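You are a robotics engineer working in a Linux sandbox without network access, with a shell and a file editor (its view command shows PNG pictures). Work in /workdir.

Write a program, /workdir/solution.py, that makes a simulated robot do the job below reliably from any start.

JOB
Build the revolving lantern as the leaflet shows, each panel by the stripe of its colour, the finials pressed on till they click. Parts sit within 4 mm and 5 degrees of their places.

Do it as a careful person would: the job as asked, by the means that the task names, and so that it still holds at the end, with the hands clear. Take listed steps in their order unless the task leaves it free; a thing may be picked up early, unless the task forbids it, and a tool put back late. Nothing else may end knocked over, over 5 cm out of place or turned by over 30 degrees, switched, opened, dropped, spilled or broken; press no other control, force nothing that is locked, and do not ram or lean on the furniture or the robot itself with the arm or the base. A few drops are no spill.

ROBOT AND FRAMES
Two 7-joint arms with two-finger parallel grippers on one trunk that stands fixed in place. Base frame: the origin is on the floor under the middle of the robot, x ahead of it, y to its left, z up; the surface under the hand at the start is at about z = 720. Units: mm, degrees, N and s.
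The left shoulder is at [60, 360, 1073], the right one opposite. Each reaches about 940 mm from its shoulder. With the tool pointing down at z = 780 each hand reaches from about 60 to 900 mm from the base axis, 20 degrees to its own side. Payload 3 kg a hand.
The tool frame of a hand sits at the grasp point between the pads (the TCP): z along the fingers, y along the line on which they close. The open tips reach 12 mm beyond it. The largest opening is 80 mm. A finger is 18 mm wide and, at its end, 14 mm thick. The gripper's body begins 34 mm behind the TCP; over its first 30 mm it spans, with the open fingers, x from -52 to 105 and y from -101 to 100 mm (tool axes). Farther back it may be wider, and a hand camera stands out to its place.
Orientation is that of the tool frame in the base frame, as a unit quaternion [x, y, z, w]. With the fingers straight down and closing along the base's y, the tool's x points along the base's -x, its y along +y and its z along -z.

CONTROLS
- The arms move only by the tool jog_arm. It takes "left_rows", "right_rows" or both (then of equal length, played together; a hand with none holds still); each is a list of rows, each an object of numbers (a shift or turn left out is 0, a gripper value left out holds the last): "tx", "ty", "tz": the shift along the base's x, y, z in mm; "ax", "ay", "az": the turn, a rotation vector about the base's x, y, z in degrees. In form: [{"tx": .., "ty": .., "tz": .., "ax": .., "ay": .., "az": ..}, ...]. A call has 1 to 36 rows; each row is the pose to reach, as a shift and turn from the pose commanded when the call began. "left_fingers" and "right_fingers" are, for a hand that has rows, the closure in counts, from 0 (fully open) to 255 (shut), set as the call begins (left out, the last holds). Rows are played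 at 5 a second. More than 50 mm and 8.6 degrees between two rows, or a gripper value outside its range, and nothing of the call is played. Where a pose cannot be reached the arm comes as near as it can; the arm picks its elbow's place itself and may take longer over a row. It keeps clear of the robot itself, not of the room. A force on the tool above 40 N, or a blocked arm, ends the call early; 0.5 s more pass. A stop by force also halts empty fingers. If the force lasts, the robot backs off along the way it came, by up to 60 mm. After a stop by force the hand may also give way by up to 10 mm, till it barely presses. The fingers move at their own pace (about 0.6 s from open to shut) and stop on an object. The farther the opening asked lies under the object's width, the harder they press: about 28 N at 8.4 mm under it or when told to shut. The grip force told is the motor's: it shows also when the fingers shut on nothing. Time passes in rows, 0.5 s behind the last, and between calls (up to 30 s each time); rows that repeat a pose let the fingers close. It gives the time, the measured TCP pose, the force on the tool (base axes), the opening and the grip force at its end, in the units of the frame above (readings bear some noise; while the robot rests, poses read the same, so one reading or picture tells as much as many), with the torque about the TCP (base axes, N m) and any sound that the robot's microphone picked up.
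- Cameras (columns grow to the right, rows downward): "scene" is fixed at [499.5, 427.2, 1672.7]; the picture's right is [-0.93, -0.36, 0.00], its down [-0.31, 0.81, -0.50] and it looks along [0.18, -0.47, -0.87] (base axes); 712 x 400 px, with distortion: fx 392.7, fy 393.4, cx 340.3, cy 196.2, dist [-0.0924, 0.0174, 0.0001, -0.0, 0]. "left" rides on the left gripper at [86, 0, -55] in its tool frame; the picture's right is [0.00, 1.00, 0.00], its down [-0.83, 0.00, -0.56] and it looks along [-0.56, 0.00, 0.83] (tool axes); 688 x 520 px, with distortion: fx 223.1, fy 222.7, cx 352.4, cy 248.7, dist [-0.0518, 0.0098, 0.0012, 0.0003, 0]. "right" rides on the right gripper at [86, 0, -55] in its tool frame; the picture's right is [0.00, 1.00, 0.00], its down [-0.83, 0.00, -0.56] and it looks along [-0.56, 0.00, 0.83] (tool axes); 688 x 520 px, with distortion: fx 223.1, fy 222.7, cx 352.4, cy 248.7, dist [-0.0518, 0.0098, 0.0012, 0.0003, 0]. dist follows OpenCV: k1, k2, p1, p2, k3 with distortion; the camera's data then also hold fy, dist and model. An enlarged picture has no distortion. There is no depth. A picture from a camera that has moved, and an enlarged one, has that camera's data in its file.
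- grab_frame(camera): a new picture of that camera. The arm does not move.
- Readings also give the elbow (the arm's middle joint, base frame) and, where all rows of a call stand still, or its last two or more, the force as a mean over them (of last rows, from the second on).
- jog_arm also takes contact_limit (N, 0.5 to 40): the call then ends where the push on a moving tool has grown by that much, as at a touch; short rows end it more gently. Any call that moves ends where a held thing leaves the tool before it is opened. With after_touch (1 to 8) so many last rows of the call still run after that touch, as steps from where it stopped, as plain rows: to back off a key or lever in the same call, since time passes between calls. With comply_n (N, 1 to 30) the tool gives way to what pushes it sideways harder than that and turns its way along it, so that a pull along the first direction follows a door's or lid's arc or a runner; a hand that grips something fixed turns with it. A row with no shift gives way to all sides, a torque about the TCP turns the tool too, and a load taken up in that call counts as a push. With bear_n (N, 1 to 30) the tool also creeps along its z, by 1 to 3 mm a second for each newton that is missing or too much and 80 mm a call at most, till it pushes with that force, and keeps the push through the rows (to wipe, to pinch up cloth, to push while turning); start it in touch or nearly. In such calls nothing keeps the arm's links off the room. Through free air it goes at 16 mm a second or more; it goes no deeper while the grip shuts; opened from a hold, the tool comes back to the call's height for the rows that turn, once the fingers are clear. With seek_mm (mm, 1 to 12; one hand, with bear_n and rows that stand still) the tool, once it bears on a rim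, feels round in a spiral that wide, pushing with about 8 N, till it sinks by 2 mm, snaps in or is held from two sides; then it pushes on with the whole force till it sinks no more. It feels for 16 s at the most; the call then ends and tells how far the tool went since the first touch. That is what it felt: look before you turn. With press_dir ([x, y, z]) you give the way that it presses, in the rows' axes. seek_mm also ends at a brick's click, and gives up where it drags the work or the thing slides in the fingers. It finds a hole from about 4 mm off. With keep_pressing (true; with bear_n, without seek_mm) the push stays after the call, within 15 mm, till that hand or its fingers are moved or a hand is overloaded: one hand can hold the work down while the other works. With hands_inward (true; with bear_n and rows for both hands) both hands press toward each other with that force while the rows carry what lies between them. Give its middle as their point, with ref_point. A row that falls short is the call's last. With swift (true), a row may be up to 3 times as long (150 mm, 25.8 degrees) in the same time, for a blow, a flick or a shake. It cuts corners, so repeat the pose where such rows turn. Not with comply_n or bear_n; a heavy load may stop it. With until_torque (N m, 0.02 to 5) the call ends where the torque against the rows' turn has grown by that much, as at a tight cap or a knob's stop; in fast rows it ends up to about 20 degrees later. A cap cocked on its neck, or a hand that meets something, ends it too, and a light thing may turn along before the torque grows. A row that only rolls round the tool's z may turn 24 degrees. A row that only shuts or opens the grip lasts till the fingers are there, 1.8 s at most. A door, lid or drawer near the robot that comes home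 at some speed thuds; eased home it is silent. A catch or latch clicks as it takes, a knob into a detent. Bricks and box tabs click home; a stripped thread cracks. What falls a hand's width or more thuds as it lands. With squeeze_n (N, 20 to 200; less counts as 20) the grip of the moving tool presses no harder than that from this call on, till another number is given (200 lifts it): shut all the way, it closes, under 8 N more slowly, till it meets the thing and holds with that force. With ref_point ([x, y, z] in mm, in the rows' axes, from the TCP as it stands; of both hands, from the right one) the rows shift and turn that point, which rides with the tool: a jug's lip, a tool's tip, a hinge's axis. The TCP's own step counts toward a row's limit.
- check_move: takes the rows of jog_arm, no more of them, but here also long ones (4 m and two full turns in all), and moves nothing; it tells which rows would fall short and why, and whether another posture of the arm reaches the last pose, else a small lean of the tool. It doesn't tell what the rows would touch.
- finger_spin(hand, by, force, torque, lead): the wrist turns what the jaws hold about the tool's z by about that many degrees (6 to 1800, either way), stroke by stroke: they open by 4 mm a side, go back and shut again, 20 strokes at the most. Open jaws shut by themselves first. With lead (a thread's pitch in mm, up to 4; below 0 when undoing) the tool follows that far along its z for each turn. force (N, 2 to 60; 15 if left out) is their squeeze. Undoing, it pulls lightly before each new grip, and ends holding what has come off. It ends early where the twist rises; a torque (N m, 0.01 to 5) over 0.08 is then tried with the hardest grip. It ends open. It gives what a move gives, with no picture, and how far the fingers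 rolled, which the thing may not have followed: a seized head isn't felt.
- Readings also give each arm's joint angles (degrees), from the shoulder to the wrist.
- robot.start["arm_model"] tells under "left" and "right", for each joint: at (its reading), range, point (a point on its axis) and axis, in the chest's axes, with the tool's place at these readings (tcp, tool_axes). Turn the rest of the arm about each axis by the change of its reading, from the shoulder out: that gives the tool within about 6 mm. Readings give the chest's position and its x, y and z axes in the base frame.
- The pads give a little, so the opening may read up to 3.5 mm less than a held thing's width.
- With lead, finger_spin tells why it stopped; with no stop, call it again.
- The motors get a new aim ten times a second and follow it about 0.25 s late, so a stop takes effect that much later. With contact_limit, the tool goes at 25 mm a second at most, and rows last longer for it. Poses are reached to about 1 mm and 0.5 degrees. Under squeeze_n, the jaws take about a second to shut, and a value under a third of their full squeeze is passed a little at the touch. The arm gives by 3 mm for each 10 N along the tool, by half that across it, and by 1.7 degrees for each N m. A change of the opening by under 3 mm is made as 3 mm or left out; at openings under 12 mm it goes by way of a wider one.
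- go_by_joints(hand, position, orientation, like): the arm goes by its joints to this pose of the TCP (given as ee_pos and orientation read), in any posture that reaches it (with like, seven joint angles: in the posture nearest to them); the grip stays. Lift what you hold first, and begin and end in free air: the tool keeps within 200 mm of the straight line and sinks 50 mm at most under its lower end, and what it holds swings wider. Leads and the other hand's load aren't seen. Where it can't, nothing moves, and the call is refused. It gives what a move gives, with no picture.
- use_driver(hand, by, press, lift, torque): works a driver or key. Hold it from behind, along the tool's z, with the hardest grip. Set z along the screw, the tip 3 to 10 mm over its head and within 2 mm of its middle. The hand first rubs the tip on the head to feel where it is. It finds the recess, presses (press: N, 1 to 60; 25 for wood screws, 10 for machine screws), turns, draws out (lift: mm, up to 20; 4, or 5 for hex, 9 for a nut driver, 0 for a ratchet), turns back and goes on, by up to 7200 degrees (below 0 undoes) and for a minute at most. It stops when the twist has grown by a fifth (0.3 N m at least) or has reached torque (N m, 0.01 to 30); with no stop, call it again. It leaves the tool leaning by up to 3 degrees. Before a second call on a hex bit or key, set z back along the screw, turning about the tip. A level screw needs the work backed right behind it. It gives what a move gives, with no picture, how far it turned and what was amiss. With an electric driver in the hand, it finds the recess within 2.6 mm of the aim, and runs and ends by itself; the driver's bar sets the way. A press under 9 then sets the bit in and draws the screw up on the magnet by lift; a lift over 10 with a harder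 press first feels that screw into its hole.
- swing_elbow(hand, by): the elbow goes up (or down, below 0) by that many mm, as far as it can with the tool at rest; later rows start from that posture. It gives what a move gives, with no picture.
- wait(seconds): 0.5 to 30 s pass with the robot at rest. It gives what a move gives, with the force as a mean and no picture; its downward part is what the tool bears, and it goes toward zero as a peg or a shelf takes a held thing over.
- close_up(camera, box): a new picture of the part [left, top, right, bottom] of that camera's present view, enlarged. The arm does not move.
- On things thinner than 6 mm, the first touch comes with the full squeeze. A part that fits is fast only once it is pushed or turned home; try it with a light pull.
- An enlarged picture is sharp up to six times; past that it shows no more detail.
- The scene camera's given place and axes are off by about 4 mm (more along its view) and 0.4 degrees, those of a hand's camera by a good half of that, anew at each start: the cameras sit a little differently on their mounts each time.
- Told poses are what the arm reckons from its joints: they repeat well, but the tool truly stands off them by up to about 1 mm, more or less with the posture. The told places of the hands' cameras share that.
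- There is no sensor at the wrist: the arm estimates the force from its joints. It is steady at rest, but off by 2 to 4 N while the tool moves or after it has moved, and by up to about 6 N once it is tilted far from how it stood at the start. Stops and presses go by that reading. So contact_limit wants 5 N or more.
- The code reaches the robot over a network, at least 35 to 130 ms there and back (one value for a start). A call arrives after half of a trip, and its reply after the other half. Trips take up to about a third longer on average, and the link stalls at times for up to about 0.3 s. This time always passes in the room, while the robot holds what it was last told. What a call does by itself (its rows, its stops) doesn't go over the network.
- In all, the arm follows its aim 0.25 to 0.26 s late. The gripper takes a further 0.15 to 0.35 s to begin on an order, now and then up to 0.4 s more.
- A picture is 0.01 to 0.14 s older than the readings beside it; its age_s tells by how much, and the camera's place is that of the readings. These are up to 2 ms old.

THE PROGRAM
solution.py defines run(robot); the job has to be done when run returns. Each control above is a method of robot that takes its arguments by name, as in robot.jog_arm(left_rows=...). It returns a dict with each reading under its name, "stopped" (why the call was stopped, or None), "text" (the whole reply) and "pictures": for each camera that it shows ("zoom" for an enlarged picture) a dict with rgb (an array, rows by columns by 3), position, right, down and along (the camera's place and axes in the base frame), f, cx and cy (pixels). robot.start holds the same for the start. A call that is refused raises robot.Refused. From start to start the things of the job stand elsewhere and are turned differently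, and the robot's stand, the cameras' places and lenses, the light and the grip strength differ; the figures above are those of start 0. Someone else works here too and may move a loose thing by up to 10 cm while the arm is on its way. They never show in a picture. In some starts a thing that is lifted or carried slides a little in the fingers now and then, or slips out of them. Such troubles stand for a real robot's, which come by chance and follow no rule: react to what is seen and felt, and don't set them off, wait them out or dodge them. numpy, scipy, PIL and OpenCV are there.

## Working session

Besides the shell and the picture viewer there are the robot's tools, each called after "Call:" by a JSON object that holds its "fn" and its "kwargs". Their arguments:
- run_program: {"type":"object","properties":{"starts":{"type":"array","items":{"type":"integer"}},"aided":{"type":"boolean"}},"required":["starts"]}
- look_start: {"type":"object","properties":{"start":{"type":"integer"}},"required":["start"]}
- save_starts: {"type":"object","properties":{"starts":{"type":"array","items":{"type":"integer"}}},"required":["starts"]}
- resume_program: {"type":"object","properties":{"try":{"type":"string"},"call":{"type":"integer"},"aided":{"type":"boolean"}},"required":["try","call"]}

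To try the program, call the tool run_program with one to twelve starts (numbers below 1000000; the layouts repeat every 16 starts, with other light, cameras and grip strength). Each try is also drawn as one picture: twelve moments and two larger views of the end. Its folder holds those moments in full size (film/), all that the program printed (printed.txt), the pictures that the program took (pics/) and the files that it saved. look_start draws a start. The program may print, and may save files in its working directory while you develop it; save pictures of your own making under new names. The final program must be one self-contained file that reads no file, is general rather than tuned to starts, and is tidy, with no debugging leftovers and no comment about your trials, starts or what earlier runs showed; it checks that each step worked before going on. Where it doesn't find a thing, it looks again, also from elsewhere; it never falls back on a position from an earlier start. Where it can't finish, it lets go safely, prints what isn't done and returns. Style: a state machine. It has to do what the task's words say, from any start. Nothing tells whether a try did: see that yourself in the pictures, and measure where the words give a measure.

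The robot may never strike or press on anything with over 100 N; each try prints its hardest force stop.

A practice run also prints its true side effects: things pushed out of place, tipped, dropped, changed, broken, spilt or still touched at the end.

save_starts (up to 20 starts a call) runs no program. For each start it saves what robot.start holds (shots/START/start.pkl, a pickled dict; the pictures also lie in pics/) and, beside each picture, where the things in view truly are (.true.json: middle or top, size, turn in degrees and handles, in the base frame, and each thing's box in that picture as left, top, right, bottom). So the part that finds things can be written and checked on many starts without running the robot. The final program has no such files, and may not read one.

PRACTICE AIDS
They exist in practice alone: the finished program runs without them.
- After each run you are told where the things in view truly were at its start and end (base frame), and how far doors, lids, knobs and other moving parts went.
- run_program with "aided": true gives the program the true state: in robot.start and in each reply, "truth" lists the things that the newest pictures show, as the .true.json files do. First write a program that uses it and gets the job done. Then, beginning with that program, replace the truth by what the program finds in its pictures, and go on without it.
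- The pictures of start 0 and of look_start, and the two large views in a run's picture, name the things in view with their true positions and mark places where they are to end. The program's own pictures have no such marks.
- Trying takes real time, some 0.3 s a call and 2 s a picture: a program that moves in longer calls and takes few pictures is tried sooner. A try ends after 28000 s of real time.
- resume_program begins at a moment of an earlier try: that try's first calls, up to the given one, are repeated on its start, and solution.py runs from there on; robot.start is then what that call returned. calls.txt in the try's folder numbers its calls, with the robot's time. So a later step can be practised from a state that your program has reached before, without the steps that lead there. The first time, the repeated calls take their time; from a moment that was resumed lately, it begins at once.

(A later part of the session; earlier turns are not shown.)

```bash
cd /workdir && cat src/d_vision.py
```

```text
# ----------------------------------------------------------------------------------------------
# Vision: things are sought by their colours, then measured by fitting their edges.
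# ----------------------------------------------------------------------------------------------
BOARD_COLOUR = np.array([200.0, 180.0, 140.0])
TRACE = np.arange(-24, 25)     # the samples across an edge
GRID_STEP = 2.5


def camera_pose(picture):
    axes = np.array([picture["right"], picture["down"], picture["along"]], float).T
    left, _, right = np.linalg.svd(axes)
    return pose(picture["position"], left @ right)


def ramp(values, low, high):
    return np.clip((values - low) / (high - low), 0, 1)


def colour_share(rgb, colour, board):
    """How far pixels have a colour, judged against the board's colour in the same camera."""
    logs = np.log((rgb + np.float32(4)) / (board + 4).astype(np.float32))
    light, red, yellow = logs[..., 0], logs[..., 0] - logs[..., 1], logs[..., 1] - logs[..., 2]
    if colour == DARK:
        return ramp(light, -0.5, -1.0)
    if colour == WHITE:
        return ramp(red + yellow, -0.07, -0.17) * ramp(light, -0.9, -0.5)
    if colour == RED:
        return ramp(red, 0.28, 0.48)
    if colour == YELLOW:
        return ramp(yellow, 0.45, 0.75) * ramp(red, 0.6, 0.4) * ramp(light, -1.7, -1.2)
    if colour == WOOD:
        return ramp(yellow, 0.13, 0.25) * ramp(yellow + 0.5 * light, 0.65, 0.4) * ramp(red, 0.6, 0.4)
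    if colour == PALE:
        return ramp(np.abs(red), 0.09, 0.05) * ramp(np.abs(yellow), 0.16, 0.1)
    return np.ones_like(light)


class View:
    """A picture, the camera's pose for it, and the parts of the robot that may hide things."""

    def __init__(self, picture, hand, blockers):
        self.hand, self.blockers = hand, blockers
        self.told = camera_pose(picture)
        self.pose = self.told @ hand.mount_error
        self.focus, self.centre = picture["f"], np.array([picture["cx"], picture["cy"]])
        self.rgb = cv2.GaussianBlur(np.asarray(picture["rgb"], np.uint8), (0, 0), 0.7)
        self.size = np.array(self.rgb.shape[1::-1])

    def project(self, points):
        """The pixels at which points show, and their depths."""
        local = (np.asarray(points) - self.pose[:3, 3]) @ self.pose[:3, :3]
        depth = np.maximum(local[..., 2], 1e-3)
        return self.centre + self.focus * local[..., :2] / depth[..., None], depth

    def shows(self, points, solids=(), border=4):
        pixels = self.project(points)[0]
        seen = ((pixels > border) & (pixels < self.size - border)).all(1)
        eye = self.pose[:3, 3]
        seen[seen] = ~hidden(eye, points[seen], self.blockers, 0.8)
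        seen[seen] = ~hidden(eye, points[seen], solids, -0.6)
        return seen

    def sample(self, pixels):
        pixels = np.clip(pixels, -1e4, 1e4).astype(np.float32)
        return cv2.remap(self.rgb, pixels, None, cv2.INTER_LINEAR,
                         borderMode=cv2.BORDER_REPLICATE).astype(np.float32)

    def open_pixels(self, solids):
        """A mask of the pixels that neither the robot nor these solids cover."""
        mask = np.ones(self.rgb.shape[:2], np.uint8)
        for solid in self.blockers + solids:
            pixels, depth = self.project(solid.outline(1.0))
            pixels = pixels[depth > 5]
            if len(pixels) > 2:
                cv2.fillConvexPoly(mask, cv2.convexHull(np.clip(pixels, -9e3, 9e3).astype(np.int32)), 0)
        return mask


class Trace:
    """What a view shows across the visible edgelets of a thing, out to a reach in mm."""

    def __init__(self, view, thing, solids, reach):
        self.view, self.thing = view, thing
        rows, eye = thing.kind.edges, view.pose[:3, 3]
        to_eye = apply(inverse(thing.pose), eye) - rows[:, :3]
        rows = rows[((rows[:, 6:9] * to_eye).sum(1) > 0) != ((rows[:, 9:12] * to_eye).sum(1) > 0)]
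        points = apply(thing.pose, rows[:, :3])
        seen = view.shows(points, solids)
        self.count, self.visible = int(seen.sum()), seen.mean() if len(seen) else 0.0
        if not self.count:
            return
        rows, self.points = rows[seen], points[seen]
        tangents, outward = rows[:, 3:6] @ thing.pose[:3, :3].T, rows[:, 12:15] @ thing.pose[:3, :3].T
        across = np.cross(tangents, self.points - eye)
        across *= np.where((across * outward).sum(1) < 0, -1, 1)[:, None]
        self.across = across / (np.linalg.norm(across, axis=1, keepdims=True) + 1e-9)
        pixels = view.project(self.points)[0]
        normals = self.across @ view.pose[:3, :2]
        normals /= np.linalg.norm(normals, axis=1, keepdims=True) + 1e-9
        moved = view.project(self.points + self.across)[0] - pixels
        self.grain = 1 / np.maximum((moved * normals).sum(1), 1e-3)       # mm to a pixel
        self.step = np.maximum(reach / 20, 0.5 * self.grain)
        line = pixels[:, None] + normals[:, None] * np.outer(self.step / self.grain, TRACE)[..., None]
        along = normals[:, None, ::-1] * (1, -1)
        rgb = sum(view.sample(line + shift * along) for shift in (-3, -1, 1, 3)) / 4
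        shade = np.sqrt(rgb / 255)
        self.strength = np.linalg.norm(shade[:, 6:-2] - shade[:, 2:-6], axis=2)
        inside = np.ones_like(self.strength)
        for colour in set(rows[:, 15].astype(int)) - {ANY}:
            which = rows[:, 15] == colour
            inside[which] = colour_share(rgb[which, :-8], colour, view.hand.board_colour)
        self.evidence = self.strength ** 2 / (self.strength ** 2 + 0.035 ** 2) * (0.3 + 0.7 * inside)

    def match(self, reach):
        """For each edgelet, how far out the likeliest edge lies, and how clear it is."""
        before, middle, after = self.strength[:, :-2], self.strength[:, 1:-1], self.strength[:, 2:]
        places = np.outer(self.step, TRACE[5:-5])
        nearness = np.exp(-2 * (places / np.maximum(reach, 3 * self.grain)[:, None]) ** 2)
        peaks = self.evidence[:, 1:-1] * ((middle >= before) & (middle > after))
        best = np.arange(self.count), (peaks * np.sqrt(middle) * nearness).argmax(1)
        bend = np.minimum(before[best] - 2 * middle[best] + after[best], -1e-6)
        between_samples = np.clip(0.5 * (before[best] - after[best]) / bend, -0.5, 0.5)
        return places[best] + between_samples * self.step, peaks[best]

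    def agreement(self):
        """The share of the edgelets that lie on an edge in the picture."""
        offsets, clearness = self.match(1.0)
        return float(np.mean(clearness * np.exp(-0.5 * offsets ** 2 / (0.35 ** 2 + self.grain ** 2))))


class Freedom:
    """A shift and a turn that a fit may find, with the spread that is expected of each."""

    def __init__(self, spread):
        self.spread, self.value = np.maximum(np.array(spread, float), 1e-3), np.zeros(6)

    def motion(self):
        return pose(self.value[:3], turn(self.value[3:]))


class Fit:
    """Moves things and cameras, within the freedoms given, till their edges match the views."""

    def __init__(self, views, things, solids):
        self.views, self.things, self.solids, self.freedoms = views, things, solids, []
        for view in views:
            view.pose = view.told @ view.hand.mount_error
        self.starts = {item: item.pose for item in views + things}
        self.links = {item: [] for item in self.starts}

    def free(self, items, spread, frame=None):
        """Lets the items move as one in the axes of the frame, or each in its own."""
        freedom = Freedom(spread)
        self.freedoms.append(freedom)
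        for item in items:
            self.links[item].append((freedom, item.pose if frame is None else frame))
        return freedom

    def free_views(self, views, shift, spin):
        """Lets each place of a camera be off by itself."""
        while views:
            same = [view for view in views if distance(view.told, views[0].told) < 0.5]
            self.free(same, [shift] * 3 + [spin] * 3)
            views = [view for view in views if view not in same]

    def update(self):
        for item, links in self.links.items():
            item.pose = self.starts[item]
            for freedom, frame in links:
                item.pose = frame @ freedom.motion() @ inverse(frame) @ item.pose

    def traces(self, reach, things=None, views=None):
        solids = self.solids + [solid for thing in self.things for solid in thing.solids()]
        traces = [Trace(view, thing, solids, reach)
                  for view in views or self.views for thing in things or self.things]
        return [trace for trace in traces if trace.count > 3]

    def rates(self, trace, freedoms):
        """How far each edgelet moves outward for a unit of each of the freedoms' values."""
        rates = np.zeros((trace.count, len(freedoms), 6))
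        for item, sign in ((trace.thing, 1), (trace.view, -1)):
            for freedom, frame in self.links[item]:
                if freedom in freedoms:
                    moments = np.radians(np.cross(trace.points - frame[:3, 3], trace.across))
                    rates[:, freedoms.index(freedom)] += sign * np.hstack(
                        [trace.across @ frame[:3, :3], moments @ frame[:3, :3]])
        return rates.reshape(trace.count, -1)

    def search(self, freedom, reach, things=None, views=None):
        """Tries many values of one freedom, ever nearer to the best, and keeps that one."""
        traces = self.traces(reach, things, views)
        if not traces:
            return
        rates = np.vstack([self.rates(trace, [freedom]) / trace.step[:, None] for trace in traces])
        evidence = np.vstack([trace.evidence for trace in traces]).astype(np.float32)
        skip = 1 + len(rates) // 300
        rates, evidence = rates[::skip].astype(np.float32), np.pad(evidence[::skip], ((0, 0), (9, 9)))
        stiffness = rates.T @ rates / len(rates) / 9 ** 2 + np.diag(1 / freedom.spread ** 2)
        random, rows = np.random.default_rng(0), np.arange(len(rates))[:, None]
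        shape, best = np.linalg.cholesky(np.linalg.inv(stiffness)).T, np.zeros((1, 6))
        for scale, blur, keep in ((1, 2.5, 24), (0.4, 1.8, 12), (0.2, 1.2, 6), (0.1, 0.8, 1)):
            trials = best[random.integers(len(best), size=500)]
            trials = np.vstack([best, trials + scale * random.normal(size=(500, 6)) @ shape])
            places = rates @ trials.T.astype(np.float32) + evidence.shape[1] / 2
            smooth = cv2.GaussianBlur(evidence, (15, 1), blur)
            scores = smooth[rows, np.clip(places, 0, smooth.shape[1] - 1).astype(int)].mean(0)
            scores -= 0.004 * (((trials + freedom.value) / freedom.spread) ** 2).sum(1)
            best = trials[np.argsort(-scores)[:keep]]
        freedom.value = freedom.value + best[0]
        self.update()

    def refine(self, reaches=(2.5, 1.5, 1.0), things=None):
        """Draws the edgelets onto the nearest edges, by robust least squares."""
        spreads = np.concatenate([freedom.spread for freedom in self.freedoms])
        for reach in reaches:
            traces = self.traces(reach, things)
            if not traces:
                return
            rates = np.vstack([self.rates(trace, self.freedoms) for trace in traces])
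            offsets, weights = np.hstack([trace.match(reach) for trace in traces])
            grain = np.concatenate([trace.grain for trace in traces])
            weights *= np.concatenate([np.full(trace.count, min(1, 50 / trace.count))
                                       for trace in traces]) / (0.15 ** 2 + (0.5 * grain) ** 2)
            values = np.concatenate([freedom.value for freedom in self.freedoms])
            change = np.zeros_like(values)
            for share in (1.0, 0.6, 0.4, 0.3):
                misses = (offsets - rates @ change) / np.maximum(share * reach, 1.2 * grain)
                weighted = rates.T * weights / (1 + misses ** 2) ** 2
                change = np.linalg.solve(weighted @ rates + np.diag(spreads ** -2),
                                         weighted @ offsets - values / spreads ** 2)
            for freedom, value in zip(self.freedoms, (values + change).reshape(-1, 6)):
                freedom.value = value
            self.update()

    def quality(self, thing, views=None):
        """How well the thing's edges agree with the views: from 0 to 1."""
        traces = self.traces(1.0, [thing], views)
        seen = sum(trace.visible for trace in traces)
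        return sum(trace.visible * trace.agreement() for trace in traces) / (seen + 0.05)


class ColourMap:
    """How far the views agree that a colour shows at the points of level grids over a region."""

    def __init__(self, views, covered, low, high):
        self.views, self.low = views, np.array(low, float)
        self.shape = tuple(np.ceil((np.array(high) - low) / GRID_STEP).astype(int))
        self.masks = [view.open_pixels(covered) for view in views]
        self.levels = {}

    def warped(self, view, image, height):
        """An image of the view as it lies on the grid at a height."""
        grid = np.c_[(0, GRID_STEP, 0), (GRID_STEP, 0, 0), np.r_[self.low, height] - view.pose[:3, 3]]
        local = view.pose[:3, :3].T @ grid
        matrix = np.vstack([view.focus * local[:2] + np.outer(view.centre, local[2]), local[2]])
        flat = cv2.warpPerspective(image, matrix, self.shape[::-1],
                                   flags=cv2.INTER_LINEAR | cv2.WARP_INVERSE_MAP)
        depth = local[2, 2] + np.add.outer(local[2, 1] * np.arange(self.shape[0]),
                                           local[2, 0] * np.arange(self.shape[1]))
        return flat * (depth > 20)[..., None]

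    def prepare(self, wanted):
        """Works out the grids for pairs of a colour and a height."""
        sums = {key: 0.0 for key in wanted if key not in self.levels}
        for colour in {colour for colour, _ in sums}:
            for view, mask in zip(self.views, self.masks):
                share = colour_share(view.rgb, colour, view.hand.board_colour)
                image = cv2.blur(np.dstack([share * mask, mask]).astype(np.float32), (3, 3))
                for key in sums:
                    if key[0] == colour:
                        sums[key] = sums[key] + self.warped(view, image, key[1])
        self.levels.update({key: total[..., 0] / (total[..., 1] + 0.3) for key, total in sums.items()})

    def shown(self, rows, frame):
        """The mean share of some spots' colours, with the frame's origin at each grid point."""
        points = apply(frame, rows[:, :3])
        keys = [(int(colour), 4 * round(z / 4)) for colour, z in zip(rows[:, 3], points[:, 2])]
        self.prepare(keys)
        total = np.zeros(self.shape, np.float32)
        for key, offset in zip(keys, (points[:, :2] / GRID_STEP).round().astype(int)):
            here, there = (tuple(slice(max(0, sign * by), max(0, size + min(0, sign * by)))
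                                 for by, size in zip(offset, self.shape)) for sign in (-1, 1))
            total[here] += self.levels[key][there]
        return total / len(rows)

    def candidates(self, kind, rests, heights, count):
        """The likeliest poses of a kind in one of its rests, best first, with their scores."""
        frames = []
        for rest, height in itertools.product(rests, heights):
            period = 360 / kind.turns if rest[2, 2] > 0.9 else 360
            stride = np.clip(400 / kind.radius, 3, 45)
            frames += [flat_pose(0, 0, height, yaw) @ rest for yaw in np.arange(0, period, stride)]
        self.prepare([(int(row[3]), 4 * round(apply(frame, row[:3])[2] / 4)) for frame in frames
                      for row in np.vstack([kind.inner, kind.outer])])
        best, which = np.zeros(self.shape, np.float32), np.zeros(self.shape, int)
        for i, frame in enumerate(frames):
            score = self.shown(kind.inner, frame) - 0.8 * self.shown(kind.outer, frame)
            which[score > best] = i
            best = np.maximum(best, score)
        found = []
        while len(found) < count and best.max() > 0.15:
            cell = np.unravel_index(best.argmax(), self.shape)
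            place = np.r_[self.low + GRID_STEP * np.array(cell), 0]
            found.append((shifted(frames[which[cell]], place), float(best[cell])))
            cv2.circle(best, (int(cell[1]), int(cell[0])), round(14 / GRID_STEP), 0, -1)
        return found
```

```bash
cd /workdir && cat src/e_motion.py src/f_scene.py
```

```text
# ----------------------------------------------------------------------------------------------
# The robot among the things: clearance, routes, moves and pictures.
# ----------------------------------------------------------------------------------------------
FULL_OPENING = 80.0
ROUTE_CLEARANCE = 16.0
ROW_SHIFT, ROW_TURN, MOST_ROWS = 45.0, 7.8, 36
SAFE_HEIGHTS = (0, 860, 920, 980, 1040, 1100, 1160)


class Trouble(Exception):
    """A step didn't work as meant."""


class Hand:
    """An arm with its gripper and its camera."""

    def __init__(self, start, name):
        self.name, self.arm = name, Kinematics(start, name)
        self.load = None               # the thing that it holds
        self.hold = None               # that thing's pose in the tool frame
        self.aim = None                # the pose commanded, which rows count from
        self.read(start)
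        self.lens = start["pictures"][name]
        self.mount = inverse(self.pose) @ camera_pose(self.lens)
        self.mount_error, self.board_colour = np.eye(4), BOARD_COLOUR
        self.home = pose((420, self.arm.side * 470, 1120), TOOL_DOWN)

    def read(self, reply):
        rotation = Rotation.from_quat(reply[self.name + "_orientation"]).as_matrix()
        self.settle(pose(reply[self.name + "_ee_pos"], rotation))
        self.joints = np.array(reply[self.name + "_joint angles"], float)
        self.opening = float(reply[self.name + "_gripper_width"])
        if self.aim is None or reply["stopped"]:
            self.aim = self.pose

    def aimed_at(self, target):
        """Notes a command; the arm always rests within its dead band of the pose commanded."""
        off = max(distance(self.pose, target) / 0.9, angle_between(self.pose, target) / 0.6)
        self.aim = target if off <= 1 else between(self.pose, target, 0 if off > 3 else 1 / off)

    def settle(self, tool):
        self.pose = tool
        if self.load:
            self.load.pose = tool @ self.hold

    def gripper(self, tool):
        return [solid.moved(tool) for solid in PALM[:3] + finger_solids(self.opening)]

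    def solids(self, tool=None, joints=None):
        """The hand and the arm, as they stand or at another pose."""
        tool, joints = (self.pose, self.joints) if tool is None else (tool, joints)
        middles, radii = self.arm.balls(joints)
        return self.gripper(tool) + [solid.moved(tool) for solid in PALM[3:] + [CAMERA_BODY]] + [
            Solid(pose(middle), (radius, radius, 0.8 * radius), True)
            for middle, radius in zip(middles[0], radii)]


def paced(poses, steps):
    """Poses one row apart along a path, no farther than the step that each stretch allows."""
    times = [0.0]
    for a, b, step in zip(poses, poses[1:], steps):
        shift, spin = distance(a, b), angle_between(a, b)
        times.append(times[-1] + max((shift + 1.5 * spin) / step, shift / ROW_SHIFT,
                                     spin / ROW_TURN, 1e-6))
    places = np.interp(np.linspace(0, times[-1], math.ceil(times[-1]) + 1)[1:],
                       times, np.arange(len(poses)))
    stretches = np.minimum(places.astype(int), len(poses) - 2)
    return [between(poses[i], poses[i + 1], place - i) for i, place in zip(stretches, places)]


def counts(opening):
    return int(round(255 * (1 - np.clip(opening / FULL_OPENING, 0, 1))))


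class Cell:
    """The robot and the things that it knows of."""

    def __init__(self, robot):
        self.robot = robot
        self.left, self.right = self.hands = [Hand(robot.start, name) for name in ("left", "right")]
        self.things = []

    def call(self, control, **arguments):
        try:
            reply = getattr(self.robot, control)(**arguments)
        except self.robot.Refused as refusal:
            raise Trouble(f"{control} was refused: {refusal}") from refusal
        for hand in self.hands:
            if hand.name + "_ee_pos" in reply:
                hand.read(reply)
        return reply

    def other(self, hand):
        return self.right if hand is self.left else self.left

    def solids(self, *without):
        return [TABLE] + [solid for thing in self.things if thing not in without
                          for solid in thing.solids()]

    def play(self, hand, poses, opening=None, **options):
        """Leads the tool through poses, one to a row, and gives the last call's reply."""
        if opening is not None:
            options[hand.name + "_fingers"] = counts(opening)
        while True:
            rows = []
            for target in poses[:MOST_ROWS]:
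                spin = turn_vector(target[:3, :3] @ hand.aim[:3, :3].T)
                if rows and np.linalg.norm(spin) > 170:
                    break
                values = np.r_[target[:3, 3] - hand.aim[:3, 3], spin].round(3).tolist()
                rows.append(dict(zip(("tx", "ty", "tz", "ax", "ay", "az"), values)))
            reply = self.call("jog_arm", **{hand.name + "_rows": rows}, **options)
            reached, poses = poses[len(rows) - 1], poses[len(rows):]
            if not reply["stopped"]:
                hand.aimed_at(reached)
            if reply["stopped"] or not poses or distance(hand.pose, reached) > 4:
                return reply

    def glide(self, hand, waypoints, step=15.0, rest=1, **options):
        """Moves straight from waypoint to waypoint."""
        poses = [row for a, b in zip([hand.aim] + waypoints, waypoints)
                 for row in paced([a, b], [step])]
        return self.play(hand, poses + poses[-1:] * rest, **options)

    def clearances(self, hand, joints, opening, solids):
        """The room around the hand, its load and its arm, at each posture of a path."""
        skin = [PALM_SKIN[::2], finger_skin(opening)[::2], finger_skin(hand.opening)[1::2]]
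        skin = np.vstack(skin + ([apply(hand.hold, hand.load.kind.skin)] if hand.load else []))
        middles, radii = hand.arm.balls(joints)
        for tool, balls in zip(hand.arm.forward(joints)[0], middles):
            yield min(least_gap(apply(tool, skin), solids), least_gap(balls, solids, radii))

    def route(self, hand, target, posture, opening, solids):
        """The rows of a clear way to the target in that posture, or None."""
        def rises(tool, joints, height):
            rise = max(0.0, height - tool[2, 3])
            for back in (0.0, 0.5) if rise else (0.0,):
                top = hand.arm.within_reach(shifted(tool, rise * (UP - back * tool[:3, 2] * (1, 1, 0))))
                path = hand.arm.follow(joints, [top]) if rise else np.array([joints])
                if path is not None:
                    yield path

        ends = list(self.clearances(hand, np.array([hand.joints, posture]), opening, solids))
        for height in SAFE_HEIGHTS:
            if 0 < height <= min(hand.pose[2, 3], target[2, 3]):
                continue
            for up, down in itertools.product(rises(hand.pose, hand.joints, height),
                                              rises(target, posture, height)):
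                count = math.ceil(np.abs(down[-1] - up[-1]) @ (8, 8, 6, 6, 2, 3, 1.5) / 30) + 1
                joints = np.vstack([up, np.linspace(up[-1], down[-1], count + 1)[1:-1], down[::-1]])
                tools = [hand.aim, *hand.arm.forward(joints)[0][1:-1], target]
                done = np.cumsum([0] + [distance(a, b) + angle_between(a, b)
                                        for a, b in zip(tools, tools[1:])])
                needed = np.minimum(ends[0] + 0.15 * done, ends[1] + 0.15 * (done[-1] - done))
                room = []
                for gap, need in zip(self.clearances(hand, joints, opening, solids), needed):
                    if gap < min(need, ROUTE_CLEARANCE) - 2:
                        break
                    room.append(max(gap, 0.0))
                else:
                    return paced(tools, 12 + 1.2 * np.minimum(room[:-1], room[1:]))
        return None

    def travel(self, hand, target, posture=None, opening=None):
        """Goes to the target by a clear way; the other hand makes room if it has to."""
        other = self.other(hand)
        width = hand.opening if opening is None else opening
        for _ in range(3):
            postures = hand.arm.postures(target, hand.joints) if posture is None else [posture]
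            if not postures:
                break
            goal = min(postures, key=lambda joints: np.abs(joints - hand.joints).sum())
            fixed, arm = self.solids(hand.load), other.solids()
            in_the_way = next(self.clearances(hand, goal[None], width, arm)) < 25
            rows = None if in_the_way else self.route(hand, target, goal, width, fixed + arm)
            if rows is None:
                if distance(other.pose, other.home) < 10 or target is hand.home:
                    break
                self.travel(other, other.home)
                continue
            reply = self.play(hand, rows + rows[-1:], opening)
            if distance(hand.pose, target) < 3 and angle_between(hand.pose, target) < 2:
                return reply
            if reply["stopped"]:
                raise Trouble(f"the {hand.name} hand was stopped: {reply['stopped']}")
        raise Trouble(f"the {hand.name} hand finds no way to {target[:3, 3].round()}")

    def picture(self, hand, points, margin=10.0):
        """An enlarged picture from a hand's camera that shows the points and a margin around."""
        lens, local = hand.lens, apply(inverse(hand.pose @ hand.mount), np.atleast_2d(points))
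        depth = np.maximum(local[:, 2], 10.0)
        flat = np.clip(local[:, :2] / depth[:, None], -1.8, 1.8)
        square = (flat ** 2).sum(1, keepdims=True)
        flat *= 1 + lens["dist"][0] * square + lens["dist"][1] * square ** 2
        pixels = flat * lens["f"] + (lens["cx"], lens["cy"])
        size = np.array(lens["rgb"].shape[1::-1], float)
        border = (margin * lens["f"] / depth)[:, None]
        low, high = np.clip((pixels - border).min(0), 0, size), np.clip((pixels + border).max(0), 0, size)
        span = size * max(((high - low) / size).max(), 1 / 6)
        corner = np.clip((low + high - span) / 2, 0, size - span)
        reply = self.call("close_up", camera=hand.name,
                          box=np.r_[corner, corner + span].round().astype(int).tolist())
        blockers = hand.gripper(hand.pose) + self.other(hand).solids()
        return View(reply["pictures"]["zoom"], hand, blockers)

    def viewpoint(self, hand, points, azimuth, elevation, reach, spin=None, period=360.0,
                  keep_off=(), hidden_by=None):
        """The tool pose and posture from which the camera sees the points best.

        It is wanted at that azimuth (within the period), elevation and reach from them."""
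        points = np.atleast_2d(points)
        target = points.mean(0)
        outward = heading(target - hand.arm.shoulder)
        turns = np.array([tool_rotation(outward + swing, lean, roll)
                          for swing in (-50, -25, 0, 25, 50) for lean in (0, 20, 40, 60)
                          for roll in ((-90, 0, 90, 180) if spin is None else (spin,))])
        eyes = [target + turn((0, 0, around)) @ turn((0, -up, 0)) @ (far, 0, 0)
                for around in azimuth + np.arange(0, 360, 22.5)
                for up in (elevation - 15, elevation, elevation + 15)
                for far in (0.8 * reach, reach, 1.25 * reach, 1.6 * reach)]
        tools = np.tile(np.eye(4), (len(eyes), len(turns), 1, 1))
        tools[..., :3, :3] = turns
        tools[..., :3, 3] = np.array(eyes)[:, None] - turns @ hand.mount[:3, 3]
        tools = np.vstack([hand.aim[None], tools.reshape(-1, 4, 4)])
        cameras = tools @ hand.mount
        ways = cameras[:, :3, 3] - target
        local = (points - cameras[:, None, :3, 3]) @ cameras[:, :3, :3]
        aside, under = np.degrees(np.arctan2(local[..., :2].transpose(2, 0, 1), local[..., 2]))
        framing = ((aside / 45) ** 6 + ((under + 15) / 32) ** 6).mean(1)
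        far = np.linalg.norm(ways, axis=1)
        around = wrapped(np.degrees(np.arctan2(ways[:, 1], ways[:, 0])) - azimuth, period)
        up = np.degrees(np.arcsin(ways[:, 2] / far))
        cosines = ((tools[:, :3, :3] * hand.pose[:3, :3]).sum((1, 2)) - 1) / 2
        cost = ((around * np.cos(np.radians(elevation)) / 22) ** 2 + ((up - elevation) / 18) ** 2
                + (np.log(far / reach) / 0.3) ** 2 + framing
                + np.degrees(np.arccos(np.clip(cosines, -1, 1))) / 150 + 1.5)
        cost[0] += -1.5 if spin is None else np.inf
        cost[(hand.arm.slack(tools) < 5) | (framing > 12)] = np.inf
        solids = self.solids(hand.load) + list(keep_off)
        hidden_by = solids if hidden_by is None else hidden_by
        best, least = None, np.inf
        for i in np.argsort(cost)[:250]:
            if cost[i] >= least:
                break
            blockers = hidden_by + hand.gripper(tools[i])
            total = cost[i] + 12 * hidden(cameras[i][:3, 3], points, blockers, -0.6).mean()
            if total >= least or least_gap(apply(tools[i], PALM_SKIN[::3]), solids) < 20:
                continue
            postures = [hand.joints] if i == 0 else hand.arm.postures(tools[i], hand.joints)
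            for posture in postures:
                if next(self.clearances(hand, posture[None], hand.opening, solids)) > 20:
                    best, least = (tools[i], posture), total
                    break
        return best

    def face(self, hand, points, *wishes, **more):
        """Brings a hand's camera to a good view of the points, and tells whether it could."""
        found = self.viewpoint(hand, points, *wishes, **more)
        if found and found[0] is not hand.aim and distance(found[0], hand.aim) > 0:
            self.travel(hand, *found)
        return found is not None


# ----------------------------------------------------------------------------------------------
# Finding the things on the table.
# ----------------------------------------------------------------------------------------------
BOARD_TOP = TABLE_TOP + BOARD_THICKNESS
WORK_AREA = (450, -750), (1100, 600)
RESTING = (5, 5, 0.5, 0.5, 0.5, 10)         # how far off a first guess of a pose may be
TIPPED = (5, 5, 5, 15, 15, 15)
GOOD_FIT = 0.42
KIT = {RED_PANEL: 2, YELLOW_PANEL: 2, CROWN: 1, CAROUSEL: 1, POST: 4, SPINDLE: 1, TEA_LIGHT: 2,
       FINIAL: 4}


def regauged(thing):
    """Turns a round thing about its axis so that its y lies level."""
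    if thing.kind.is_round and 3 < tilt_of(thing.pose) < 177:
        level = thing.pose[:3, :3].T @ np.cross(UP, thing.pose[:3, 2])
        thing.pose = thing.pose @ flat_pose(0, 0, 0, heading(level) - 90)


class Scene(Cell):
    """The cell, and the means to learn what stands where in it."""

    def __init__(self, robot):
        super().__init__(robot)
        self.base = self.board = None

    def every(self, kind):
        return [thing for thing in self.things if thing.kind is kind]

    def best_views(self, thing, views, count=4):
        """The sharpest views of a thing, each from another place."""
        skin, solids, rated = thing.skin()[::1 + len(thing.kind.skin) // 40], self.solids(thing), []
        for view in views:
            sharpness = view.focus / view.project(thing.middle())[1]
            seen = view.shows(skin, solids).mean()
            if seen > 0.25:
                rated.append((seen ** 2 * sharpness, view))
        chosen = []
        for _, view in sorted(rated, key=lambda pair: -pair[0]):
            if all(distance(view.told, other.told) > 5 for other in chosen):
                chosen.append(view)
        return chosen[:count]

    def measure(self, thing, views, spread, reaches=(8.0,), judges=None):
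        """Fits a thing to views from where it is believed to be, and gives the fit's quality."""
        fit = Fit(views, [thing], self.solids(thing))
        freedom = fit.free([thing], spread, pose(thing.middle()))
        for reach in reaches:
            fit.search(freedom, reach)
        if len(views) > 1:
            fit.free_views(views, 0.4, 0.03)
        fit.refine()
        regauged(thing)
        return fit.quality(thing, judges)

    def guesses(self, kind, frame):
        """The poses worth trying for a kind around a rough one, with their spreads and handicaps."""
        yield frame, RESTING, 0.0
        middle = apply(frame, kind.middle)
        if kind is FINIAL:
            floor = round(Thing(kind, frame).skin()[:, 2].min())
            for rest, yaw in [(kind.rests[0], 0)] + [(kind.rests[1], 45 * i) for i in range(8)]:
                yield flat_pose(*middle[:2], floor, yaw) @ rest, (3, 3, 0.5, 1, 1, 20), 0.0
        if kind in (TEA_LIGHT, CAROUSEL) and self.board:
            local = apply(inverse(self.board.pose), middle)
            beyond = np.abs(local[:2]) - self.board.kind.solids[0].half[:2]
            for axis in np.flatnonzero(np.abs(beyond) < kind.radius):
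                outward = self.board.pose[:3, axis] * np.sign(local[axis])
                for tilt in (15, 30, 45):
                    rotation = turn(tilt * np.cross(UP, outward))
                    centre = np.r_[middle[:2], BOARD_TOP - 5 + kind.middle[2]]
                    yield pose(centre - rotation @ kind.middle, rotation), TIPPED, 0.04

    def identify(self, kind, frame, views):
        """The best fit of a kind near a rough pose: the thing and the fit's quality."""
        views = self.best_views(Thing(kind, frame), views)
        best = Thing(kind, frame), 0.0
        for start, spread, handicap in self.guesses(kind, frame) if views else ():
            thing = Thing(kind, start)
            reach = 8.0 + kind.radius / 20
            quality = self.measure(thing, views, spread, (reach, reach / 2)) - handicap
            if quality > best[1]:
                best = thing, quality
        best[0].views = views
        return best

    def find(self, kind, count, views, area, rests=None, heights=None):
        """Seeks things of a kind in an area of the views, notes them and gives them."""
        covered = [solid for thing in self.things if thing is not self.board and thing.kind is not RACK
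                   for solid in thing.solids()]
        colours = ColourMap(views, covered, *area)
        found = []
        for frame, score in colours.candidates(kind, rests or kind.rests[:1],
                                               heights or [BOARD_TOP], 2 * count + 3):
            solids = [solid for thing in found for solid in thing.solids()]
            if least_gap(Thing(kind, frame).skin(), solids) < 0:
                continue
            thing, quality = self.identify(kind, frame, views)
            self.note(kind, score, quality, thing)
            if quality > GOOD_FIT and least_gap(thing.skin(), solids) > -1.5:
                found.append(thing)
                self.things.append(thing)
                if len(found) == count:
                    break
        return found

    def note(self, kind, score, quality, thing):
        pass

    def calibrate(self, views):
        """Finds how each camera sits on its mount from views of the base, taken all round."""
        views = [view for view in views if view.shows(self.base.skin()[::9]).mean() > 0.8]
        fit = Fit(views, [self.base], self.solids(self.base))
        fit.free([self.base], (5, 5, 0.5, 0.02, 0.02, 3))
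        mounts = {hand: fit.free([view for view in views if view.hand is hand], (2, 2, 2, 0.25, 0.25, 0.25))
                  for hand in self.hands}
        fit.refine((6.0, 5.0, 3.5))
        fit.free_views(views, 0.35, 0.03)
        fit.refine()
        for hand, mount in mounts.items():
            hand.mount_error = hand.mount_error @ mount.motion()
        quality = fit.quality(self.base)
        for view in views:
            view.pose = view.told @ view.hand.mount_error
        return quality

    def balance(self, views):
        """Takes the board's colour in each camera from the ground around the base."""
        ring = np.vstack([apply(self.base.pose, circle(60) * radius) for radius in (120, 135, 150)])
        for hand in self.hands:
            samples = [view.sample(view.project(ring)[0][None])[0, view.shows(ring, self.solids())]
                       for view in views if view.hand is hand]
            samples = np.vstack(samples + [BOARD_COLOUR])
            bright = samples[samples[:, 1] >= np.percentile(samples[:, 1], 35)]
            whole = bright[bright.max(1) < 250] if (bright.max(1) < 250).sum() > 20 else bright
            hand.board_colour = np.median(whole / whole[:, 1:2], 0) * np.median(bright[:, 1])
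```

```bash
cd /workdir && cat dev/off.py dev/v1.py dev/collect3.py dev/mont.py
```

```text
import os;os.environ['OMP_NUM_THREADS']=os.environ['OPENBLAS_NUM_THREADS']='1'
import pickle,json,glob,sys,time
exec(compile(''.join(open(f).read() for f in sorted(glob.glob('/workdir/src/*.py'))),'all','exec'))
np.set_printoptions(suppress=True,precision=1,linewidth=200)
def truth(s):
    T={}
    for f in glob.glob(f'/workdir/shots/{s%16}/pics/*.true.json'):
        for t in json.load(open(f))['things']: T[(t['name'],tuple(t['centre']))]=t
    return list(T.values())
class Fake:
    class Refused(Exception): pass
    def __init__(s,start): s.start=start
def load(run):
    st,D=pickle.load(open(f'/workdir/runs/{run}/D.pkl','rb'));S=Scene(Fake(st));V=[]
    for d in D:
        for h in S.hands:h.read(d['state'])
        h=S.left if d['hand']=='left' else S.right
        V.append(View(d['pic'],h,h.gripper(h.pose)+S.other(h).solids()))
    return S,V
def overlay(view,things,solids,crop=None,size=None):
    im=view.rgb.copy();k=1;o=np.zeros(2)
    if crop is not None:
        px=view.project(crop.skin())[0];c=(px.min(0)+px.max(0))/2;half=max((px.max(0)-px.min(0)).max()*.65,20);k=size/2/half;o=c-half
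        im=cv2.warpAffine(im,np.array([[k,0,-o[0]*k],[0,k,-o[1]*k]]),(size,size),flags=cv2.INTER_CUBIC)
    for t in things:
        if t.kind.edges is None:continue
        tr=Trace(view,t,solids,1.0)
        if not tr.count:continue
        off,cl=tr.match(1.0);g=cl*np.exp(-.5*off**2/(.35**2+tr.grain**2))
        for p,q in zip((view.project(tr.points)[0]-o)*k,g): cv2.circle(im,(int(p[0]*16),int(p[1]*16)),18,(0,255,0) if q>.4 else (0,80,255),-1,cv2.LINE_AA,4)
    return im
def sheet(ims,out,cols):
    h=max(i.shape[0] for i in ims);w=max(i.shape[1] for i in ims);W=np.zeros((h*((len(ims)+cols-1)//cols),w*cols,3),np.uint8)
    for k,i in enumerate(ims): W[k//cols*h:k//cols*h+i.shape[0],k%cols*w:k%cols*w+i.shape[1]]=i
    cv2.imwrite(out,W[...,::-1])
exec(open('/workdir/dev/off.py').read())
for run in sys.argv[1:]:
    S,V=load(run);s=int(run.split('start')[1]);T=truth(s);t0=time.time()
    def note(kind,score,q,th):
        c=th.middle();tt=min(T,key=lambda t:np.linalg.norm(t['centre']-c))
        print('  ',kind.name,'%.2f q%.2f'%(score,q),c,'yaw %.0f tilt %.0f'%(yaw_of(th.pose),tilt_of(th.pose)),*(('err',c-tt['centre'],tt['tilt']) if np.linalg.norm(tt['centre']-c)<15 else ()),'%.1fs'%(time.time()-t0))
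    S.note=note;print(run)
    f=[S.find(BASE,1,[v],WORK_AREA) for v in V[:1]];S.base=S.things[0]
    print('calib',S.calibrate(V[2:]),S.base.pose[:3,3],yaw_of(S.base.pose),[np.r_[h.mount_error[:3,3],turn_vector(h.mount_error[:3,:3])*10] for h in S.hands])
    S.balance(V[2:]);print([h.board_colour for h in S.hands])
    B=S.base.pose[:3,3];S.board=Thing(BOARD,pose(B+(-42,0,-12)));S.things.append(S.board)
    print('board',S.measure(S.board,V[2:],(30,30,.3,.02,.02,2),(40,15,6)),S.board.pose[:3,3]-B,yaw_of(S.board.pose))
    wide=[v for v in V if v.focus<500]
    S.find(LEAFLET,1,wide,(B[:2]+(60,-350),B[:2]+(420,350)),None,[TABLE_TOP])
    area=(B[:2]+(-300,-540),B[:2]+(200,500))
    for k,n in KIT.items():
        f=S.find(k,n,V[2:],area,k.rests if k is FINIAL else None,[BOARD_TOP,TABLE_TOP] if k in(TEA_LIGHT,CAROUSEL) else None)
        for t in f:
            if 'panel' in k.name: S.things.append(Thing(RAILS,flat_pose(*t.pose[:3,3],yaw_of(t.pose))))
            if k in(POST,SPINDLE): S.things.append(Thing(RACK,pose(t.pose[:3,3])))
    ims=[overlay(v,[t],S.solids(),t,300) for t in S.things if t.kind in KIT or t.kind is LEAFLET for v in t.views[:1]]
    ims+=[overlay(v,[t],S.solids(),t,300) for t in S.things if t.kind in (TEA_LIGHT,CAROUSEL) for v in t.views[1:3]]
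    sheet(ims,'/workdir/m0.png',6)
import pickle, time, os, re
np.set_printoptions(suppress=True,precision=1,linewidth=200)
Bs={0:(760,-80),1:(810,-130),2:(760,20),3:(810,-80),4:(760,-180),5:(810,-180),6:(810,-130),7:(760,-80),8:(810,-30),9:(810,-130),10:(760,-180),11:(760,-80),12:(760,-180),13:(810,-80),14:(810,-180),15:(810,-80)}
def camera_pose(picture):
    axes = np.array([picture["right"], picture["down"], picture["along"]], float).T
    u, _, vt = np.linalg.svd(axes)
    return pose(picture["position"], u @ vt)
D=[]
class View:
    def __init__(s,p,hand,bl):
        D.append(dict(pic=p,hand=hand.name,state=dict(STATE[0])))
STATE=[None]
def run(robot):
    t00=time.time()
    s=int(re.search(r'start(\d+)',os.getcwd()).group(1));B=np.array([*Bs[s%16],720.])
    c=Cell(robot)
    call=c.call
    def logged(n,**k):
        r=call(n,**k)
        if 'left_ee_pos' in r: STATE[0]={a:b for a,b in r.items() if a!='pictures'}
        return r
    c.call=logged;STATE[0]={a:b for a,b in robot.start.items() if a!='pictures'}
    c.things=[Thing(BOARD,pose(B+(-42,0,0))),Thing(BASE,pose(B+(0,0,12))),Thing(LEAFLET,pose(B+(135,20,0))),
      Thing(Kind('all',[box((-200,100),(-420,420),(0,175))]),pose(B))]
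    def area(x,y,z=20): return B+np.array([(a,b,z) for a in x for b in y])
    base=area((-80,80),(-80,80),40)
    for h in c.hands: c.picture(h,np.array([(x,y,740) for x in(500,950) for y in(-350,350)]))
    R,L=c.right,c.left
    mid=area((-230,110),(-170,170));right=area((-240,130),(-490,-90));left=area((-230,110),(90,430),60)
    far=area((-40,150),(-490,-90))
    for h,pts,az,el,d,spin,shots in (
        (R,right,200,55,400,0,[right,base]),(R,base,180,55,290,0,[base,mid]),(R,base,-90,55,290,90,[base,mid]),(R,far,0,80,380,180,[far,right,base]),
        (L,left,170,50,380,0,[left,base]),(L,base,135,55,290,0,[base,mid]),(L,base,90,55,290,-90,[base,mid]),(L,left,0,80,400,180,[left,base])):
        t=time.time()
        f=c.viewpoint(h,pts,az,el,d,spin,hidden_by=[]);t1=time.time()-t
        if f is None: print('none');continue
        try: r=c.travel(h,*f)
        except Trouble as e: print(e);continue
        if 0: print(h.name,(h.pose@h.mount)[:3,3]-B,'plan',f[1],'q',h.joints,'t',r['time_s'],'plan %.1f real %.1f'%(t1,time.time()-t00))
        for p in shots: c.picture(h,p,20)
    pickle.dump((robot.start,D),open('D.pkl','wb'))
    
import sys
from PIL import Image
def mont(files,out,cols=2,scale=1):
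    ims=[Image.open(f).convert('RGB') for f in files]
    w=max(i.width for i in ims);h=max(i.height for i in ims)
    W=Image.new('RGB',(w*cols,h*((len(ims)+cols-1)//cols)))
    for k,i in enumerate(ims): W.paste(i,((k%cols)*w,(k//cols)*h))
    if scale!=1: W=W.resize((int(W.width*scale),int(W.height*scale)),Image.LANCZOS)
    W.save(out)
if __name__=='__main__':
    mont(sys.argv[4:],sys.argv[1],int(sys.argv[2]),float(sys.argv[3]))
```

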